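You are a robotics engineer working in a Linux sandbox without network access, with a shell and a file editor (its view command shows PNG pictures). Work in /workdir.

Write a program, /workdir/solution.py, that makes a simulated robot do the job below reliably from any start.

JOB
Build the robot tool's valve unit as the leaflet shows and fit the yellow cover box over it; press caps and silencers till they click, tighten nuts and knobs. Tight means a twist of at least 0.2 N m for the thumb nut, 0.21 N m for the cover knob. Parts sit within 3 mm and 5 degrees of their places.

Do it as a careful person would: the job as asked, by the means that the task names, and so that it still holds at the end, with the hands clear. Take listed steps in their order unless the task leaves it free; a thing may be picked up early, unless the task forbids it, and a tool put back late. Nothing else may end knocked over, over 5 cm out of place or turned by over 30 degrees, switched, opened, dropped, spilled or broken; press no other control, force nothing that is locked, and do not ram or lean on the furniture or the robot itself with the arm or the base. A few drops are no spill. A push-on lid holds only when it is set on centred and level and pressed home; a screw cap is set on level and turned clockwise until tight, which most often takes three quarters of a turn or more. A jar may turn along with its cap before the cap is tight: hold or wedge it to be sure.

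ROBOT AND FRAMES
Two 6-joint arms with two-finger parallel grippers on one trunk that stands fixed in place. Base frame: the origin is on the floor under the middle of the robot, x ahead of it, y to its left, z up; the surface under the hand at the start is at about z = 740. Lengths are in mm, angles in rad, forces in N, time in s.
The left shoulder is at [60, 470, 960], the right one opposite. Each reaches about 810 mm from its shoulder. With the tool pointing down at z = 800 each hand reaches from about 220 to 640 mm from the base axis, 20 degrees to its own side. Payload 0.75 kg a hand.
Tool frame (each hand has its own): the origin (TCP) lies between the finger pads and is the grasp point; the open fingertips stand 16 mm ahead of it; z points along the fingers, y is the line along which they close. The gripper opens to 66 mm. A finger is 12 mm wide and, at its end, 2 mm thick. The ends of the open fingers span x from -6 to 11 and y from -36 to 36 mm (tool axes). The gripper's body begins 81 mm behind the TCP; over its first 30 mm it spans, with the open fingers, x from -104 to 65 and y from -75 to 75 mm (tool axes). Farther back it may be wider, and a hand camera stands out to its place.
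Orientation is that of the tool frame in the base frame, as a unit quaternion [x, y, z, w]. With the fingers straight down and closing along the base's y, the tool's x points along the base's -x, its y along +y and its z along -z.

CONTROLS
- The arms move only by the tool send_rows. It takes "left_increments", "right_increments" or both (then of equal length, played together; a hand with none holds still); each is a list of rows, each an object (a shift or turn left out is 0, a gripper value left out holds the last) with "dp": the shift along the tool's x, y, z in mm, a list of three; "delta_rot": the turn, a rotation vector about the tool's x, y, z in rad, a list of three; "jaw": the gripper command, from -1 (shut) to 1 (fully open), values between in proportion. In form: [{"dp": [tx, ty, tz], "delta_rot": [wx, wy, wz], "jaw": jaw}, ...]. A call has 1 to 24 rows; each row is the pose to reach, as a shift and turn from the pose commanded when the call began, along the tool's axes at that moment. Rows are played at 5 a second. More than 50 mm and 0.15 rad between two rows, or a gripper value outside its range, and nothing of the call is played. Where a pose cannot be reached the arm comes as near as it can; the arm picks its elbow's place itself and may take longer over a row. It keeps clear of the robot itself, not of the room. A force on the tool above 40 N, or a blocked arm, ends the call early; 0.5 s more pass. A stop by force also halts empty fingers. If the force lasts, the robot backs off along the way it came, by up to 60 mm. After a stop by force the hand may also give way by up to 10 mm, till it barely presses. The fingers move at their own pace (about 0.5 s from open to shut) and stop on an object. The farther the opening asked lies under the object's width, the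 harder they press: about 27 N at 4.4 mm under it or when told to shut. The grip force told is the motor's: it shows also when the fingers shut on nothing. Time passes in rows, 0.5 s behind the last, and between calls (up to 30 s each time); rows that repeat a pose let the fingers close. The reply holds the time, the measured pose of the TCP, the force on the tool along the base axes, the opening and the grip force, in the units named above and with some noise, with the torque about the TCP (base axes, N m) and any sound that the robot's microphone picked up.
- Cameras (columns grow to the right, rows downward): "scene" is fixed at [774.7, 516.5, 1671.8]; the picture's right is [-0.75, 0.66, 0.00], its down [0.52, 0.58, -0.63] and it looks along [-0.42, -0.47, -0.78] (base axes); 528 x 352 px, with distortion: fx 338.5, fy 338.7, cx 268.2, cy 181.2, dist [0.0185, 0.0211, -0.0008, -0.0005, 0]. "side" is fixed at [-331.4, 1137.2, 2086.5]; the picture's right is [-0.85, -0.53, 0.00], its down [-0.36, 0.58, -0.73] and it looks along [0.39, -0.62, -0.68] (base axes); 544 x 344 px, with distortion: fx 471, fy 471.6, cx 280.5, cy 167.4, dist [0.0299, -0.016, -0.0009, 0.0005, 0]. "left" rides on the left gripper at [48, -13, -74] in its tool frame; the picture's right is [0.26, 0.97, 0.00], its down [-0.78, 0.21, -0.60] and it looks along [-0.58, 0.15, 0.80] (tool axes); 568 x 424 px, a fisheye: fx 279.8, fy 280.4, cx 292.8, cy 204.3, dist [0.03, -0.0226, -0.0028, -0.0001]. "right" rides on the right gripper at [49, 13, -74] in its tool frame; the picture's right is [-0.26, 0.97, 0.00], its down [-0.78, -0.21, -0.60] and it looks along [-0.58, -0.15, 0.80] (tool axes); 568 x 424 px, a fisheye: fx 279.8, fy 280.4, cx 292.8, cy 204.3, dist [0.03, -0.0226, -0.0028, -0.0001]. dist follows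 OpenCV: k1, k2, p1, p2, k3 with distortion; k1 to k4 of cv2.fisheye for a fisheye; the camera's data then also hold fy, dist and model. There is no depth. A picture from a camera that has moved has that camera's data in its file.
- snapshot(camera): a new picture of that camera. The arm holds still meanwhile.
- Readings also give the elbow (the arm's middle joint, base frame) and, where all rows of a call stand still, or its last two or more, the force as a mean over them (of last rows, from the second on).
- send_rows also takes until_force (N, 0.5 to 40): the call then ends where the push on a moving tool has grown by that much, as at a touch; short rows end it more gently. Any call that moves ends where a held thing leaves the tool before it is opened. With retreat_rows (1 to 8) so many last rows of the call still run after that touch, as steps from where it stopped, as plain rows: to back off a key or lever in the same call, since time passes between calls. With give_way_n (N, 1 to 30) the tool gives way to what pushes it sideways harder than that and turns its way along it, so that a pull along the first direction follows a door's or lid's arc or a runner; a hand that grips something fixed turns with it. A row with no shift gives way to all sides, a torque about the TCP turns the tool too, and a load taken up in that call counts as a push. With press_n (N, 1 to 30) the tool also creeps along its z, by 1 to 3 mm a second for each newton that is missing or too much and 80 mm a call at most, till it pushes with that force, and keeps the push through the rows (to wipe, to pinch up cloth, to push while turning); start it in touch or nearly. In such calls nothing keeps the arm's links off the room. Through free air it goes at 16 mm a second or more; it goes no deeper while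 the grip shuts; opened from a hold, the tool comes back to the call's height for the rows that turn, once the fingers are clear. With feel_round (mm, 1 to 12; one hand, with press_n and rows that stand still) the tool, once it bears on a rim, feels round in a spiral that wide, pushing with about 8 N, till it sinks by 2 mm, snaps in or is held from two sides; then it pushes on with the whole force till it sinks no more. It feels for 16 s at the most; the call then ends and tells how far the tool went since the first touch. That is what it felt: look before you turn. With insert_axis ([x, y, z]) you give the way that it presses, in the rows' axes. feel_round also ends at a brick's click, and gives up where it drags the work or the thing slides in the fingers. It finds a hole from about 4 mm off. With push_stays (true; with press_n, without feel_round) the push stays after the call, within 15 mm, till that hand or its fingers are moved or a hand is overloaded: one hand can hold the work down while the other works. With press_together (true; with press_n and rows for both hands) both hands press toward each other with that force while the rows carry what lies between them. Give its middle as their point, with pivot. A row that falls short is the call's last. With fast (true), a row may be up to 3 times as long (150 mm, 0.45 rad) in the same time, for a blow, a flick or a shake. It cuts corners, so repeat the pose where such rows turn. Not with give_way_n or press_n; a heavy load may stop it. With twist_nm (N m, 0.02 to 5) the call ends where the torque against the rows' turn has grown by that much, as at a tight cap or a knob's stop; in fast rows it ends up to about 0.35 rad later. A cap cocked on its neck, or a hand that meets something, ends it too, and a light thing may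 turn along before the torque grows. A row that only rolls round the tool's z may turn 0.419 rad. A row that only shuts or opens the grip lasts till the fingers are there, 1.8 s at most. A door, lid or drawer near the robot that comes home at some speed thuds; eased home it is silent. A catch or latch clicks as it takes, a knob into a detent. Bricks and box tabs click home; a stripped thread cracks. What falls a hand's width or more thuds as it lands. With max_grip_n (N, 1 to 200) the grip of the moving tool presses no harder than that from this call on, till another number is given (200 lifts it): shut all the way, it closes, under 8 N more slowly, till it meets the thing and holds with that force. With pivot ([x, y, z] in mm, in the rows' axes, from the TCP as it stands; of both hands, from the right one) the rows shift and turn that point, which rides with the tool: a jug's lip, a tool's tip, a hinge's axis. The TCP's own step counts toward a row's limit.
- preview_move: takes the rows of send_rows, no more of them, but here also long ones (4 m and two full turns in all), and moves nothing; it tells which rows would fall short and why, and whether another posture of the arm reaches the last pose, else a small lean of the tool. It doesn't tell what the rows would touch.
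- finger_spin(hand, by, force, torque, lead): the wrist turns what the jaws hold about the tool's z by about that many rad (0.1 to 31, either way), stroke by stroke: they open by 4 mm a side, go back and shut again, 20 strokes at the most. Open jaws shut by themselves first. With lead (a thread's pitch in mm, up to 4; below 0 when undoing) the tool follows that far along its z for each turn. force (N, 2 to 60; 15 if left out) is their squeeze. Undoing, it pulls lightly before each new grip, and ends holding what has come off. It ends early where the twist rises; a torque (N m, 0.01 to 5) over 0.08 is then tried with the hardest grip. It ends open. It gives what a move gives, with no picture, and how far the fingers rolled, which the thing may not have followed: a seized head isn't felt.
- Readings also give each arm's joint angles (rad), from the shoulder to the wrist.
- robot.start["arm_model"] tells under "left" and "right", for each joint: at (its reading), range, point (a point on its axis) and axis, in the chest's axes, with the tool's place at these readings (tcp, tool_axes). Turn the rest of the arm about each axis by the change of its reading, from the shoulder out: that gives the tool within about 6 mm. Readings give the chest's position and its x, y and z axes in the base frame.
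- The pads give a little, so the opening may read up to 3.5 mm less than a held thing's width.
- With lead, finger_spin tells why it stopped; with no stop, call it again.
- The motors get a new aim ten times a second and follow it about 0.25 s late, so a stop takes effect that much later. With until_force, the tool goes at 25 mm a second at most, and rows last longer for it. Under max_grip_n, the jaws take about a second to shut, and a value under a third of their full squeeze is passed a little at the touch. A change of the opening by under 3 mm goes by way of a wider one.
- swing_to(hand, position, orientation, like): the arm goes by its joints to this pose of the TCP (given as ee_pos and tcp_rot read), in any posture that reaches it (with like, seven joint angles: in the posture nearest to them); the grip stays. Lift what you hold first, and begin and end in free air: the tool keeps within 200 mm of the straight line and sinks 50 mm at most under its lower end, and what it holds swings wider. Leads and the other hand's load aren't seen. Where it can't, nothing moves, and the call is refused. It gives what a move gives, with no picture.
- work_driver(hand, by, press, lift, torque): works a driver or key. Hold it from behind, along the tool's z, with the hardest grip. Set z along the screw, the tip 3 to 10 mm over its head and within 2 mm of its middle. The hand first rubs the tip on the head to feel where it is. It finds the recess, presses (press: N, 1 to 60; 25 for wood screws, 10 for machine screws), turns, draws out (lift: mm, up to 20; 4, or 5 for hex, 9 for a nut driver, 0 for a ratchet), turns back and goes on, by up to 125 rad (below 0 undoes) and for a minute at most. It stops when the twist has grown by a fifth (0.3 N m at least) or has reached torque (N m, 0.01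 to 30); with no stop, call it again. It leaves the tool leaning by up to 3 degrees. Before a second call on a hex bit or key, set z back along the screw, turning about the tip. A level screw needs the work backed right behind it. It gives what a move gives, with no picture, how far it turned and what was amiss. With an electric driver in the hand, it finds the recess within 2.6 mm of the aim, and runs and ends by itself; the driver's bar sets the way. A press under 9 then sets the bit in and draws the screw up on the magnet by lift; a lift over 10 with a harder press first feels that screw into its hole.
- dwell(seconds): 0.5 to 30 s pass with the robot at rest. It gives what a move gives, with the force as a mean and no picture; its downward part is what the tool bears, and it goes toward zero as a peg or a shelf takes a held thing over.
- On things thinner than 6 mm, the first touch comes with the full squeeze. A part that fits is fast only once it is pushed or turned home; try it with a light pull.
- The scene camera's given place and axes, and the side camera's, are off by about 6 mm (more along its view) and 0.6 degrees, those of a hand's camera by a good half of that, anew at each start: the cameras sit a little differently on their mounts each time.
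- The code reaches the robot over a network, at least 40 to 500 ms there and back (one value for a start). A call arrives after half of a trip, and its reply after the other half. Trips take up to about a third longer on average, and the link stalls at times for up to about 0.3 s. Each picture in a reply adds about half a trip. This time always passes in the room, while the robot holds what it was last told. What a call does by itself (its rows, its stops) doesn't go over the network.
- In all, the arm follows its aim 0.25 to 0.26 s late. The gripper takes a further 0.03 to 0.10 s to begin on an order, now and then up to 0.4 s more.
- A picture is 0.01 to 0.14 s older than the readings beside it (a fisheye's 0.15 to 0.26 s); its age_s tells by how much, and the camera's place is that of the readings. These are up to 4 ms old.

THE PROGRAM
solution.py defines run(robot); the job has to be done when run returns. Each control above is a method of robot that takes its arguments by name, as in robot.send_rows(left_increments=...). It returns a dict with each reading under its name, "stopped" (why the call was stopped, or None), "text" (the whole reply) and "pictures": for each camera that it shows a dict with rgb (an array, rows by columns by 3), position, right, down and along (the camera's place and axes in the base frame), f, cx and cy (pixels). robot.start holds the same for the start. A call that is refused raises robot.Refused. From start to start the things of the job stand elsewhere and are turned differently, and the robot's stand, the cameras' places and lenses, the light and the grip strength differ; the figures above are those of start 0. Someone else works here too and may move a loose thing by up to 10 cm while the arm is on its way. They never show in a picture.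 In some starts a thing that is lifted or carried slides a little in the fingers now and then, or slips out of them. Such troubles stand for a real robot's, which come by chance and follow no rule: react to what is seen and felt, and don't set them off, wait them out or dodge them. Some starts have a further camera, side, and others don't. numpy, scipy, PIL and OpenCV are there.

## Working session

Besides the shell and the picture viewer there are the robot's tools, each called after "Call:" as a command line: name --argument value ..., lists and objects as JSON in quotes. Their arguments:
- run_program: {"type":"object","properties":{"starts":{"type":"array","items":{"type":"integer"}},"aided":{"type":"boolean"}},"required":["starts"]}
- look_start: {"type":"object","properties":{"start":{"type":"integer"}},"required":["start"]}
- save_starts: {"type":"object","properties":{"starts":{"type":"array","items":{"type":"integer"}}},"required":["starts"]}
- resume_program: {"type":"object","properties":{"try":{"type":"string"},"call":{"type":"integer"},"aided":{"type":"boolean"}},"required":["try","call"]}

Start 0 reads:
time_s: 0.0
left_ee_pos: [314.3, 161.9, 1050.7]
left_tcp_rot: [0.002, 1.0, 0.006, -0.004]
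left_contact_force: [0.1, -1.2, -0.2]
left_wrist_torque: [0.06, 0.02, 0.02]
left_width: 65.7
left_finger_force: 0.0
left_joint angles: [0.881, 0.147, 0.0, 1.415, 0.0, 1.593, 0.876]
left_elbow: [127.0, 392.7, 1248.7]
right_ee_pos: [335.2, -108.2, 1007.8]
right_tcp_rot: [-0.002, 1.0, -0.006, -0.004]
right_contact_force: [0.2, 0.1, 0.1]
right_wrist_torque: [-0.02, 0.01, 0.0]
right_width: 65.9
right_finger_force: 0.1
right_joint angles: [0.922, 0.347, 0.0, 1.272, 0.0, 1.538, 0.916]
right_elbow: [157.9, -342.2, 1222.2]
chest position: [-0.1, 0.0, 959.9]
chest axes: [[1.0, 0.0, 0.0], [0.0, 1.0, 0.0], [0.0, 0.0, 1.0]]
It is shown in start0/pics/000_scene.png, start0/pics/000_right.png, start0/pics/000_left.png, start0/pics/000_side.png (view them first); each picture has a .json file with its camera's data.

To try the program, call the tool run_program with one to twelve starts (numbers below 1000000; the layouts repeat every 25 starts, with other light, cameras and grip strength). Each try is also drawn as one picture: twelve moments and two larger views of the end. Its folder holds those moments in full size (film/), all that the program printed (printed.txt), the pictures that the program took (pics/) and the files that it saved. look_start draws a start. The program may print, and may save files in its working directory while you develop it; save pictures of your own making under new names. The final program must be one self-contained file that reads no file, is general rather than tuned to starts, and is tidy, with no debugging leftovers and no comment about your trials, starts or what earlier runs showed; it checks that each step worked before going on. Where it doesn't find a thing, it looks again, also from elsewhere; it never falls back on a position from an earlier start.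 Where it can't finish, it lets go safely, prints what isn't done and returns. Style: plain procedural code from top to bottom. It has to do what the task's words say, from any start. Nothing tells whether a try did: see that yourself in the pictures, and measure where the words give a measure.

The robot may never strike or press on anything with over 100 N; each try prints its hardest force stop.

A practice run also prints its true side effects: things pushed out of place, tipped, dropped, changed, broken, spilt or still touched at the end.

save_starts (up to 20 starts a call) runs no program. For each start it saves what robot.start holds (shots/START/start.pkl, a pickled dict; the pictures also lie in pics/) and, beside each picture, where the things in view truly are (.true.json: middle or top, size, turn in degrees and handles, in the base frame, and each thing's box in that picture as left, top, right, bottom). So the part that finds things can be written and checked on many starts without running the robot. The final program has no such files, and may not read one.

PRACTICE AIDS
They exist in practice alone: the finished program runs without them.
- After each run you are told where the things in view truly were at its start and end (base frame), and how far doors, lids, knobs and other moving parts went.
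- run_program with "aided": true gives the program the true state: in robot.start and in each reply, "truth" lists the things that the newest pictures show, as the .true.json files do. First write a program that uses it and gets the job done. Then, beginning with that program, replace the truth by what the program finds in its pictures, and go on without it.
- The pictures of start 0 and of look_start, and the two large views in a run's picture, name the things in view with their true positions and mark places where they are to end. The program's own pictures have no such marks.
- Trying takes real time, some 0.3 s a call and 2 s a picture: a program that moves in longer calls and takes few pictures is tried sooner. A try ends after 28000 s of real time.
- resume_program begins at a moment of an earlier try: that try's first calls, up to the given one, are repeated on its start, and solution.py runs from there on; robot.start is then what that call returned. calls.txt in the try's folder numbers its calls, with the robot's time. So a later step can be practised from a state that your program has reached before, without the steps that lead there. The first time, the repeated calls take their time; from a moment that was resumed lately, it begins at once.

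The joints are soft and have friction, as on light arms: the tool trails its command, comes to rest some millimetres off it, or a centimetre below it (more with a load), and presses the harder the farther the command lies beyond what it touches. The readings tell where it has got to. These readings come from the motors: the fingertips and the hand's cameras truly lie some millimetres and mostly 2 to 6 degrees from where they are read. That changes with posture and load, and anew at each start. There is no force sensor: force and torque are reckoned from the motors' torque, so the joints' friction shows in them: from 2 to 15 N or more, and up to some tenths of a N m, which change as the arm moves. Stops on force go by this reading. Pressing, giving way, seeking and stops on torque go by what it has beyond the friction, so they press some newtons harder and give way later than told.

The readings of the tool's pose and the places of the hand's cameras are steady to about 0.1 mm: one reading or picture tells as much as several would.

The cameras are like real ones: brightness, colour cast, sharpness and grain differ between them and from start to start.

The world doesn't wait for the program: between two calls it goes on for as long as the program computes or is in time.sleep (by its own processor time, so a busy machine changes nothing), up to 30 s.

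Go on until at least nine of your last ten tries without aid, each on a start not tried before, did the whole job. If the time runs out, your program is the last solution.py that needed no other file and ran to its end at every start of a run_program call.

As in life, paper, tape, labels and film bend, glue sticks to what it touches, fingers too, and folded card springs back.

```bash
cd /workdir; ls -laR . | head -50; cat start0/pics/*.json; nproc; free -g; python3 --version
```

```text
.:
total 16
drwxr-xr-x  4 agent agent 4096 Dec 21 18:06 .
drwxr-xr-x 22 root  root  4096 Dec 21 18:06 ..
drwxr-xr-x  2 agent agent 4096 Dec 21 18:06 pics
drwxr-xr-x  3 agent agent 4096 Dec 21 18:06 start0

./pics:
total 8
drwxr-xr-x 2 agent agent 4096 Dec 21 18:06 .
drwxr-xr-x 4 agent agent 4096 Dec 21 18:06 ..

./start0:
total 12
drwxr-xr-x 3 agent agent 4096 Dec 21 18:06 .
drwxr-xr-x 4 agent agent 4096 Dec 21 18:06 ..
drwxr-xr-x 2 agent agent 4096 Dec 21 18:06 pics

./start0/pics:
total 1176
drwxr-xr-x 2 agent agent   4096 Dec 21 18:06 .
drwxr-xr-x 3 agent agent   4096 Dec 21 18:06 ..
-rw-r--r-- 1 agent agent    272 Jan  1  1970 000_left.json
-rw-r--r-- 1 agent agent 334097 Jan  1  1970 000_left.png
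-rw-r--r-- 1 agent agent    272 Jan  1  1970 000_right.json
-rw-r--r-- 1 agent agent 314580 Jan  1  1970 000_right.png
-rw-r--r-- 1 agent agent    274 Jan  1  1970 000_scene.json
-rw-r--r-- 1 agent agent 276650 Jan  1  1970 000_scene.png
-rw-r--r-- 1 agent agent    277 Jan  1  1970 000_side.json
-rw-r--r-- 1 agent agent 248482 Jan  1  1970 000_side.png
{"position": [266.2, 149.3, 1125.2], "right": [-0.2525, 0.9675, 0.0142], "down": [0.7816, 0.1953, 0.5924], "along": [0.5704, 0.1606, -0.8056], "f": 279.8, "cx": 292.8, "cy": 204.3, "fy": 280.4, "dist": [0.03, -0.0226, -0.0028, -0.0001], "model": "fisheye", "age_s": 0.173}{"position": [288.2, -93.7, 1082.6], "right": [0.2529, 0.9674, -0.0134], "down": [0.7811, -0.196, 0.5929], "along": [0.571, -0.1604, -0.8051], "f": 279.8, "cx": 292.8, "cy": 204.3, "fy": 280.4, "dist": [0.03, -0.0226, -0.0028, -0.0001], "model": "fisheye", "age_s": 0.224}{"position": [774.7, 516.5, 1671.8], "right": [-0.7477, 0.664, 0.0], "down": [0.5156, 0.5806, -0.6301], "along": [-0.4184, -0.4711, -0.7765], "f": 338.5, "cx": 268.2, "cy": 181.2, "fy": 338.7, "dist": [0.0185, 0.0211, -0.0008, -0.0005, 0], "model": "radial", "age_s": 0.077}{"position": [-331.4, 1137.2, 2086.5], "right": [-0.8498, -0.5271, 0.0], "down": [-0.3581, 0.5774, -0.7337], "along": [0.3867, -0.6235, -0.6795], "f": 471.0, "cx": 280.5, "cy": 167.4, "fy": 471.6, "dist": [0.0299, -0.016, -0.0009, 0.0005, 0], "model": "radial", "age_s": 0.075}2
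               total        used        free      shared  buff/cache   available
Mem:               3           0           3           0           0           3
Swap:              0           0           0
Python 3.13.15
```

View /workdir/start0/pics/000_scene.png

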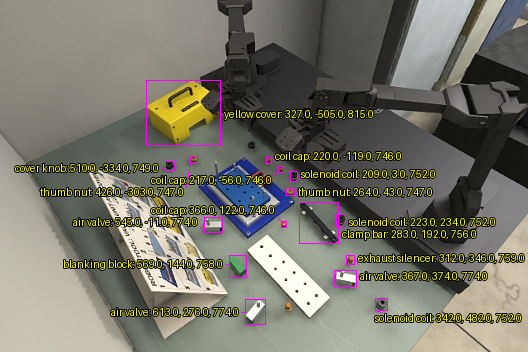

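View /workdir/start0/pics/000_right.png

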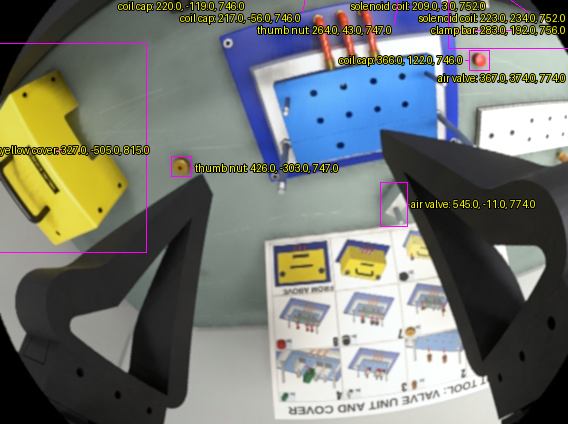

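View /workdir/start0/pics/000_left.png

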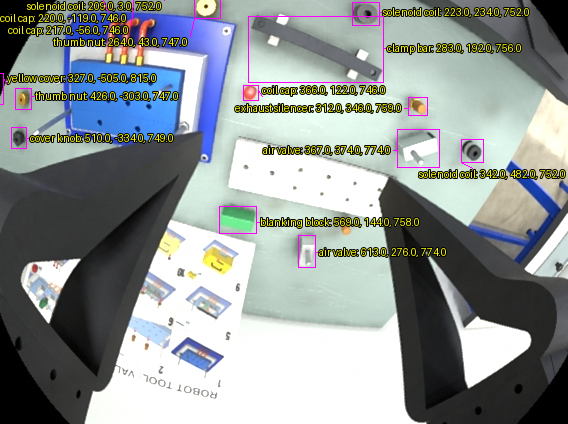

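View /workdir/start0/pics/000_side.png

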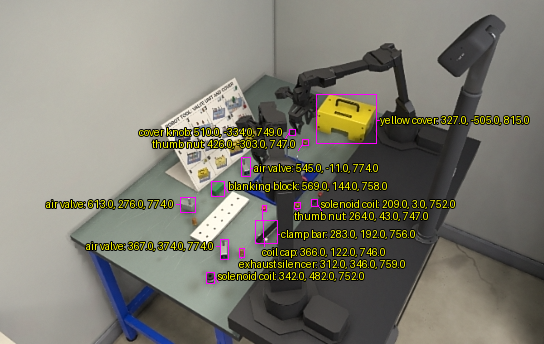

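Call:
save_starts --starts '[0,1,2,3,4,5,6,7,8,9,10,11,12,13,14,15,16,17,18,19]'

```text
shots/0: start.pkl, pics/000_scene.true.json, pics/000_right.true.json, pics/000_left.true.json, pics/000_side.true.json
shots/1: start.pkl, pics/000_scene.true.json, pics/000_right.true.json, pics/000_left.true.json, pics/000_side.true.json
shots/2: start.pkl, pics/000_scene.true.json, pics/000_right.true.json, pics/000_left.true.json, pics/000_side.true.json
shots/3: start.pkl, pics/000_scene.true.json, pics/000_right.true.json, pics/000_left.true.json, pics/000_side.true.json
shots/4: start.pkl, pics/000_scene.true.json, pics/000_right.true.json, pics/000_left.true.json, pics/000_side.true.json
shots/5: start.pkl, pics/000_scene.true.json, pics/000_right.true.json, pics/000_left.true.json, pics/000_side.true.json
shots/6: start.pkl, pics/000_scene.true.json, pics/000_right.true.json, pics/000_left.true.json, pics/000_side.true.json
shots/7: start.pkl, pics/000_scene.true.json, pics/000_right.true.json, pics/000_left.true.json, pics/000_side.true.json
shots/8: start.pkl, pics/000_scene.true.json, pics/000_right.true.json, pics/000_left.true.json, pics/000_side.true.json
shots/9: start.pkl, pics/000_scene.true.json, pics/000_right.true.json, pics/000_left.true.json, pics/000_side.true.json
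shots/10: start.pkl, pics/000_scene.true.json, pics/000_right.true.json, pics/000_left.true.json, pics/000_side.true.json
shots/11: start.pkl, pics/000_scene.true.json, pics/000_right.true.json, pics/000_left.true.json, pics/000_side.true.json
shots/12: start.pkl, pics/000_scene.true.json, pics/000_right.true.json, pics/000_left.true.json, pics/000_side.true.json
shots/13: start.pkl, pics/000_scene.true.json, pics/000_right.true.json, pics/000_left.true.json, pics/000_side.true.json
shots/14: start.pkl, pics/000_scene.true.json, pics/000_right.true.json, pics/000_left.true.json, pics/000_side.true.json
shots/15: start.pkl, pics/000_scene.true.json, pics/000_right.true.json, pics/000_left.true.json, pics/000_side.true.json
shots/16: start.pkl, pics/000_scene.true.json, pics/000_right.true.json, pics/000_left.true.json, pics/000_side.true.json
shots/17: start.pkl, pics/000_scene.true.json, pics/000_right.true.json, pics/000_left.true.json, pics/000_side.true.json
shots/18: start.pkl, pics/000_scene.true.json, pics/000_right.true.json, pics/000_left.true.json, pics/000_side.true.json
shots/19: start.pkl, pics/000_scene.true.json, pics/000_right.true.json, pics/000_left.true.json, pics/000_side.true.json
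```

Call:
save_starts --starts '[20,21,22,23,24]'

```text
shots/20: start.pkl, pics/000_scene.true.json, pics/000_right.true.json, pics/000_left.true.json, pics/000_side.true.json
shots/21: start.pkl, pics/000_scene.true.json, pics/000_right.true.json, pics/000_left.true.json, pics/000_side.true.json
shots/22: start.pkl, pics/000_scene.true.json, pics/000_right.true.json, pics/000_left.true.json, pics/000_side.true.json
shots/23: start.pkl, pics/000_scene.true.json, pics/000_right.true.json, pics/000_left.true.json, pics/000_side.true.json
shots/24: start.pkl, pics/000_scene.true.json, pics/000_right.true.json, pics/000_left.true.json, pics/000_side.true.json
```

```bash
cd /workdir; ls -R shots/0; cat shots/0/pics/000_scene.true.json; echo; python3 -c "
import pickle
d=pickle.load(open('shots/0/start.pkl','rb'))
for k,v in d.items():
    if k=='pictures':
        for c,p in v.items(): print(c,{a:(b if a!='rgb' else b.shape) for a,b in p.items()})
    else: print(k,repr(v))
"; pip list 2>/dev/null; which gcc g++ cc
```

```text
shots/0:
pics
start.pkl

shots/0/pics:
000_left.json
000_left.png
000_left.true.json
000_right.json
000_right.png
000_right.true.json
000_scene.json
000_scene.png
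000_scene.true.json
000_side.json
000_side.png
000_side.true.json
{"time_s": 0.0, "things": [{"name": "air valve", "centre": [545.0, -11.0, 774.0], "size": [22.0, 54.0, 68.0], "yaw": -130.0, "tilt": 0, "foot_top_z": [740.0, 808.0], "box": [204, 217, 222, 232]}, {"name": "solenoid coil", "centre": [209.0, 3.0, 752.0], "size": [26.0, 26.0, 24.0], "yaw": 105.0, "tilt": 0, "foot_top_z": [740.0, 764.0], "box": [290, 171, 297, 181]}, {"name": "air valve", "centre": [367.0, 374.0, 774.0], "size": [22.0, 54.0, 68.0], "yaw": -144.0, "tilt": 0, "foot_top_z": [740.0, 808.0], "box": [334, 270, 356, 286]}, {"name": "solenoid coil", "centre": [223.0, 234.0, 752.0], "size": [26.0, 26.0, 24.0], "yaw": -164.0, "tilt": 0, "foot_top_z": [740.0, 764.0], "box": [336, 214, 345, 226]}, {"name": "air valve", "centre": [613.0, 276.0, 774.0], "size": [22.0, 54.0, 68.0], "yaw": 99.0, "tilt": 0, "foot_top_z": [740.0, 808.0], "box": [245, 299, 265, 324]}, {"name": "solenoid coil", "centre": [342.0, 482.0, 752.0], "size": [26.0, 26.0, 24.0], "yaw": -179.0, "tilt": 0, "foot_top_z": [740.0, 764.0], "box": [375, 298, 387, 310]}, {"name": "blanking block", "centre": [569.0, 144.0, 758.0], "size": [22.0, 54.0, 36.0], "yaw": 178.0, "tilt": 0, "foot_top_z": [740.0, 776.0], "box": [229, 255, 246, 277]}, {"name": "clamp bar", "centre": [283.0, 192.0, 756.0], "size": [172.0, 18.0, 8.0], "yaw": -97.0, "tilt": 0, "foot_top_z": [752.0, 760.0], "box": [299, 202, 338, 243]}, {"name": "yellow cover", "centre": [327.0, -505.0, 815.0], "size": [230.0, 150.0, 150.0], "yaw": -174.0, "tilt": 0, "foot_top_z": [740.0, 890.0], "handles": [[327.0, -505.0, 882.0]], "box": [146, 80, 220, 145]}, {"name": "coil cap", "centre": [366.0, 122.0, 746.0], "size": [18.0, 18.0, 12.0], "yaw": 164.0, "tilt": 0, "foot_top_z": [740.0, 752.0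], "box": [281, 221, 286, 227]}, {"name": "coil cap", "centre": [220.0, -119.0, 746.0], "size": [18.0, 18.0, 12.0], "yaw": -138.0, "tilt": 0, "foot_top_z": [740.0, 752.0], "box": [266, 157, 271, 163]}, {"name": "coil cap", "centre": [217.0, -56.0, 746.0], "size": [18.0, 18.0, 12.0], "yaw": -119.0, "tilt": 0, "foot_top_z": [740.0, 752.0], "box": [278, 166, 283, 172]}, {"name": "thumb nut", "centre": [264.0, 43.0, 747.0], "size": [26.0, 26.0, 15.0], "yaw": 176.0, "tilt": 0, "foot_top_z": [740.0, 755.0], "box": [286, 188, 294, 195]}, {"name": "exhaust silencer", "centre": [312.0, 346.0, 759.0], "size": [18.0, 18.0, 37.0], "yaw": 125.0, "tilt": 0, "foot_top_z": [740.0, 777.0], "box": [346, 255, 354, 264]}, {"name": "cover knob", "centre": [510.0, -334.0, 749.0], "size": [30.0, 30.0, 18.0], "yaw": 81.0, "tilt": 0, "foot_top_z": [740.0, 758.0], "box": [165, 161, 174, 170]}, {"name": "thumb nut", "centre": [426.0, -303.0, 747.0], "size": [26.0, 26.0, 15.0], "yaw": -157.0, "tilt": 0, "foot_top_z": [740.0, 755.0], "box": [190, 156, 197, 162]}]}
stopped None
text 'time_s: 0.0\nleft_ee_pos: [314.3, 161.9, 1050.7]\nleft_tcp_rot: [0.002, 1.0, 0.006, -0.004]\nleft_contact_force: [0.1, -1.2, -0.2]\nleft_wrist_torque: [0.06, 0.02, 0.02]\nleft_width: 65.7\nleft_finger_force: 0.0\nleft_joint angles: [0.881, 0.147, 0.0, 1.415, 0.0, 1.593, 0.876]\nleft_elbow: [127.0, 392.7, 1248.7]\nright_ee_pos: [335.2, -108.2, 1007.8]\nright_tcp_rot: [-0.002, 1.0, -0.006, -0.004]\nright_contact_force: [0.2, 0.1, 0.1]\nright_wrist_torque: [-0.02, 0.01, 0.0]\nright_width: 65.9\nright_finger_force: 0.1\nright_joint angles: [0.922, 0.347, 0.0, 1.272, 0.0, 1.538, 0.916]\nright_elbow: [157.9, -342.2, 1222.2]\nchest position: [-0.1, 0.0, 959.9]\nchest axes: [[1.0, 0.0, 0.0], [0.0, 1.0, 0.0], [0.0, 0.0, 1.0]]'
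time_s 0.0
left_ee_pos [314.3, 161.9, 1050.7]
left_tcp_rot [0.002, 1.0, 0.006, -0.004]
left_contact_force [0.1, -1.2, -0.2]
left_wrist_torque [0.06, 0.02, 0.02]
left_width 65.7
left_finger_force 0.0
left_joint angles [0.881, 0.147, 0.0, 1.415, 0.0, 1.593, 0.876]
left_elbow [127.0, 392.7, 1248.7]
right_ee_pos [335.2, -108.2, 1007.8]
right_tcp_rot [-0.002, 1.0, -0.006, -0.004]
right_contact_force [0.2, 0.1, 0.1]
right_wrist_torque [-0.02, 0.01, 0.0]
right_width 65.9
right_finger_force 0.1
right_joint angles [0.922, 0.347, 0.0, 1.272, 0.0, 1.538, 0.916]
right_elbow [157.9, -342.2, 1222.2]
chest position [-0.1, 0.0, 959.9]
chest axes [[1.0, 0.0, 0.0], [0.0, 1.0, 0.0], [0.0, 0.0, 1.0]]
scene {'position': array([ 774.7,  516.5, 1671.8]), 'right': array([-0.7477,  0.664 ,  0.    ]), 'down': array([ 0.5156,  0.5806, -0.6301]), 'along': array([-0.4184, -0.4711, -0.7765]), 'f': 338.5, 'cx': 268.2, 'cy': 181.2, 'fy': 338.7, 'dist': array([ 0.0185,  0.0211, -0.0008, -0.0005,  0.    ]), 'model': 'radial', 'age_s': 0.077, 'rgb': (352, 528, 3)}
right {'position': array([ 288.2,  -93.7, 1082.6]), 'right': array([ 0.2529,  0.9674, -0.0134]), 'down': array([ 0.7811, -0.196 ,  0.5929]), 'along': array([ 0.571 , -0.1604, -0.8051]), 'f': 279.8, 'cx': 292.8, 'cy': 204.3, 'fy': 280.4, 'dist': array([ 0.03  , -0.0226, -0.0028, -0.0001]), 'model': 'fisheye', 'age_s': 0.224, 'rgb': (424, 568, 3)}
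left {'position': array([ 266.2,  149.3, 1125.2]), 'right': array([-0.2525,  0.9675,  0.0142]), 'down': array([0.7816, 0.1953, 0.5924]), 'along': array([ 0.5704,  0.1606, -0.8056]), 'f': 279.8, 'cx': 292.8, 'cy': 204.3, 'fy': 280.4, 'dist': array([ 0.03  , -0.0226, -0.0028, -0.0001]), 'model': 'fisheye', 'age_s': 0.173, 'rgb': (424, 568, 3)}
side {'position': array([-331.4, 1137.2, 2086.5]), 'right': array([-0.8498, -0.5271,  0.    ]), 'down': array([-0.3581,  0.5774, -0.7337]), 'along': array([ 0.3867, -0.6235, -0.6795]), 'f': 471.0, 'cx': 280.5, 'cy': 167.4, 'fy': 471.6, 'dist': array([ 0.0299, -0.016 , -0.0009,  0.0005,  0.    ]), 'model': 'radial', 'age_s': 0.075, 'rgb': (344, 544, 3)}
arm_model {'left': {'at': [0.88104, 0.14643, 0.0, 1.41633, 0.0, 1.59418, 0.87703], 'range': [[-3.05433, 3.05433], [-1.81514, 1.22173], [0.0, 0.0], [0.03491, 3.10669], [-3.05433, 3.05433], [-1.8326, 2.19911], [-3.05433, 3.05433]], 'point': [[60.0, 470.0, -48.0], [60.0, 470.0, 0.0], [60.0, 470.0, 0.0], [125.4, 390.8, 288.1], [252.6, 236.5, 289.7], [316.3, 159.4, 290.5], [315.3, 160.6, 185.8]], 'axis': [[0.0, 0.0, -1.0], [0.7713, 0.6364, 0.0], [0.0, 0.0, 0.0], [0.7713, 0.6364, 0.0], [-0.6364, 0.7713, -0.008], [0.7713, 0.6364, 0.0], [0.0098, -0.0119, 0.9999]], 'slides': [False, False, False, False, False, False, False], 'tcp': [314.4, 161.8, 90.8], 'tool_axes': [[-1.0, 0.0031, 0.009], [0.0032, 0.9999, 0.0119], [-0.009, 0.0119, -0.9999]]}, 'right': {'at': [0.92101, 0.34697, 0.0, 1.27235, -0.00052, 1.53764, 0.91647], 'range': [[-3.05433, 3.05433], [-1.81514, 1.22173], [0.0, 0.0], [0.03491, 3.10669], [-3.05433, 3.05433], [-1.8326, 2.19911], [-3.05433, 3.05433]], 'point': [[60.0, -470.0, -48.1], [60.0, -470.0, 0.0], [60.0, -470.0, 0.0], [155.6, -344.2, 261.9], [276.5, -185.1, 252.2], [336.9, -105.6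, 247.3], [336.0, -106.9, 142.6]], 'axis': [[0.0, 0.0, 1.0], [-0.7962, 0.6051, 0.0], [0.0, 0.0, 0.0], [-0.7962, 0.6051, 0.0], [0.6043, 0.7952, -0.0486], [-0.7962, 0.605, -0.0005], [-0.009, -0.0126, -0.9999]], 'slides': [False, False, False, False, False, False, False], 'tcp': [335.2, -108.1, 47.6], 'tool_axes': [[-1.0, -0.0037, 0.0082], [-0.0038, 0.9999, -0.0125], [-0.0082, -0.0126, -0.9999]]}}which: no gcc in (/usr/local/sbin:/usr/local/bin:/usr/sbin:/usr/bin:/sbin:/bin)
which: no g++ in (/usr/local/sbin:/usr/local/bin:/usr/sbin:/usr/bin:/sbin:/bin)
which: no cc in (/usr/local/sbin:/usr/local/bin:/usr/sbin:/usr/bin:/sbin:/bin)
```

```bash
cd /workdir; python3 -c "
import numpy, scipy, cv2, PIL
print(numpy.__version__, scipy.__version__, cv2.__version__, PIL.__version__)
import pkgutil
print([m.name for m in pkgutil.iter_modules() if 'site-packages' in str(m.module_finder)])
"
mkdir -p tmp; python3 - <<'E'
import pickle,numpy as np,cv2
ims=[]
for s in range(25):
    d=pickle.load(open(f'shots/{s}/start.pkl','rb'))
    print(s,{c:(p['rgb'].shape[:2],round(p['f']),np.round(p['position'])) for c,p in d['pictures'].items() if c in('scene','side')}, d['left_ee_pos'],d['right_ee_pos'],d['chest position'],d['chest axes'][0])
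    ims.append(cv2.resize(d['pictures']['scene']['rgb'][:,:,::-1],(528,352)))
for k in range(3):
    g=ims[k*9:k*9+9]
    while len(g)<9: g.append(np.zeros_like(g[0]))
    cv2.imwrite(f'tmp/scenes{k}.png',np.vstack([np.hstack(g[i*3:i*3+3]) for i in range(3)]))
E
```

```text
2.3.5 1.16.1 4.12.0 12.3.0
['OpenGL', 'PIL', 'absl', 'etils', 'fsspec', 'glfw', 'importlib_resources', 'mujoco', 'numpy', 'scipy', 'typing_extensions', 'zipp']
0 {'scene': ((352, 528), 338, array([ 775.,  516., 1672.])), 'side': ((344, 544), 471, array([-331., 1137., 2086.]))} [314.3, 161.9, 1050.7] [335.2, -108.2, 1007.8] [-0.1, 0.0, 959.9] [1.0, 0.0, 0.0]
1 {'scene': ((352, 528), 417, array([ 640.,  975., 1933.])), 'side': ((344, 544), 406, array([ -71.,  937., 1237.]))} [357.6, 424.0, 1063.1] [288.5, -14.6, 1068.8] [-0.0, 0.2, 960.0] [1.0, -0.0004, 0.0]
2 {'scene': ((352, 528), 391, array([ 155.,  804., 1522.])), 'side': ((344, 544), 368, array([ 672.,  944., 1251.]))} [288.4, 205.7, 1108.6] [348.5, -53.5, 1006.5] [0.0, 0.0, 960.1] [1.0, -0.0004, 0.0]
3 {'scene': ((352, 528), 401, array([ 737., -561., 1650.])), 'side': ((344, 544), 423, array([ 296.,  987., 1219.]))} [331.7, 254.9, 1113.4] [282.4, -57.7, 1072.4] [-0.1, -0.0, 959.9] [1.0, -0.0004, 0.0]
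4 {'scene': ((352, 528), 447, array([   6., -373., 1733.])), 'side': ((344, 544), 402, array([ 640.,  936., 1166.]))} [431.1, 288.6, 1034.2] [337.9, -98.3, 1007.9] [0.1, 0.1, 959.9] [1.0, 0.0, 0.0]
5 {'scene': ((352, 528), 315, array([ 670.,  719., 1628.])), 'side': ((344, 544), 390, array([ -70.,  868., 1323.]))} [319.4, 308.9, 1061.3] [285.5, -41.8, 1046.5] [0.0, 0.1, 960.1] [1.0, -0.0004, 0.0]
6 {'scene': ((352, 528), 478, array([ -72., 1078., 1738.])), 'side': ((344, 544), 458, array([ 203., 1035., 1164.]))} [344.1, 236.3, 1033.2] [274.7, -88.0, 1055.6] [0.1, -0.0, 960.1] [1.0, 0.0, 0.0]
7 {'scene': ((352, 528), 460, array([  71., 1030., 1840.])), 'side': ((344, 544), 438, array([ 688.,  929., 1299.]))} [402.0, 589.1, 997.4] [299.6, -291.8, 1126.6] [-0.1, 0.1, 959.8] [1.0, -0.0004, 0.0]
8 {'scene': ((352, 528), 380, array([ 686., -562., 1726.])), 'side': ((344, 544), 375, array([ 193.,  900., 1200.]))} [302.2, 184.7, 1112.6] [272.6, -93.6, 1057.6] [-0.2, 0.0, 960.0] [1.0, -0.0004, 0.0]
9 {'scene': ((352, 528), 354, array([ 770.,  453., 1683.])), 'side': ((344, 544), 368, array([ 140.,  838., 1270.]))} [321.2, 147.2, 1047.9] [358.0, -213.6, 1053.4] [0.1, 0.1, 960.0] [1.0, -0.0004, 0.0]
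10 {'scene': ((352, 528), 315, array([ 596.,  860., 1468.])), 'side': ((344, 544), 427, array([ -33.,  878., 1262.]))} [364.5, 203.5, 1035.6] [334.6, -108.9, 1039.7] [-0.0, 0.0, 959.8] [1.0, -0.0004, 0.0]
11 {'scene': ((352, 528), 438, array([ 261.,  893., 1704.])), 'side': ((344, 544), 378, array([ 771.,  673., 1247.]))} [332.2, 119.6, 1034.5] [286.9, -206.6, 1112.7] [-0.1, -0.1, 960.0] [1.0, 0.0, 0.0]
12 {'scene': ((352, 528), 478, array([-222.,  800., 1959.])), 'side': ((344, 544), 453, array([  83., 1065., 1109.]))} [375.7, 407.4, 1119.0] [288.4, 3.7, 1048.4] [0.1, 0.0, 960.1] [1.0, 0.0, 0.0]
13 {'scene': ((352, 528), 450, array([ -39.,  831., 1454.])), 'side': ((344, 544), 369, array([ 591.,  969., 1349.]))} [307.9, 282.9, 1079.4] [342.1, -82.9, 1042.5] [0.1, -0.0, 960.1] [1.0, -0.0004, 0.0]
14 {'scene': ((352, 528), 466, array([ 685., 1158., 1602.])), 'side': ((344, 544), 435, array([ -14.,  -47., 1910.]))} [297.4, 191.8, 1091.4] [342.3, -82.8, 1028.8] [-0.1, 0.1, 960.0] [1.0, -0.0004, 0.0]
15 {'scene': ((352, 528), 358, array([ 707., -636., 1757.])), 'side': ((344, 544), 391, array([ 290.,  878., 1307.]))} [325.5, 137.7, 1054.1] [332.5, -116.6, 1007.7] [0.2, -0.0, 960.1] [1.0, -0.0004, 0.0]
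16 {'scene': ((352, 528), 454, array([-160.,  899., 1732.])), 'side': ((344, 544), 328, array([ 638.,  839., 1361.]))} [370.2, 192.9, 1008.6] [270.5, -100.9, 1076.1] [-0.2, -0.1, 960.1] [1.0, -0.0004, 0.0]
17 {'scene': ((352, 528), 326, array([ 551.,  876., 1436.])), 'side': ((344, 544), 471, array([-133., 1106., 1460.]))} [342.9, 239.0, 1050.3] [328.1, -127.6, 1029.1] [0.0, -0.0, 960.0] [1.0, -0.0004, 0.0]
18 {'scene': ((352, 528), 343, array([ 195.,  876., 1600.])), 'side': ((344, 544), 471, array([ -27., 1383., 1249.]))} [345.0, 393.8, 1061.6] [353.0, -17.0, 1009.1] [0.1, 0.1, 959.9] [1.0, -0.0004, 0.0]
19 {'scene': ((352, 528), 340, array([ 256.,  935., 1488.])), 'side': ((344, 544), 428, array([ 806., 1000., 1092.]))} [382.6, 234.2, 1049.3] [350.2, -39.7, 1006.9] [0.0, -0.0, 959.9] [1.0, 0.0, 0.0]
20 {'scene': ((352, 528), 478, array([  72.,  867., 1444.])), 'side': ((344, 544), 471, array([ 641., 1232., 1477.]))} [287.6, 206.1, 1109.4] [346.2, -66.8, 1007.0] [0.1, 0.0, 960.1] [1.0, -0.0004, 0.0]
21 {'scene': ((352, 528), 328, array([ 228.,  902., 1516.])), 'side': ((344, 544), 471, array([ -43., 1694., 1492.]))} [322.8, 142.9, 1049.3] [271.7, -96.9, 1072.0] [0.0, -0.2, 960.0] [1.0, -0.0004, 0.0]
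22 {'scene': ((352, 528), 465, array([ 127.,  170., 1890.])), 'side': ((344, 544), 404, array([  22.,  936., 1272.]))} [317.2, 156.8, 1057.6] [341.7, -86.6, 1007.9] [-0.0, -0.0, 960.0] [1.0, 0.0, 0.0]
23 {'scene': ((352, 528), 478, array([ -46.,  637., 2078.])), 'side': ((344, 544), 429, array([ 188.,  872., 1307.]))} [309.9, 170.6, 1061.5] [332.3, -117.6, 1008.0] [0.0, 0.0, 960.0] [1.0, 0.0, 0.0]
24 {'scene': ((352, 528), 381, array([  43.,  820., 1416.])), 'side': ((344, 544), 471, array([ 578., 1279., 1346.]))} [375.0, 182.5, 1008.7] [260.7, -123.7, 1082.6] [0.1, 0.1, 959.8] [1.0, -0.0004, 0.0]
```

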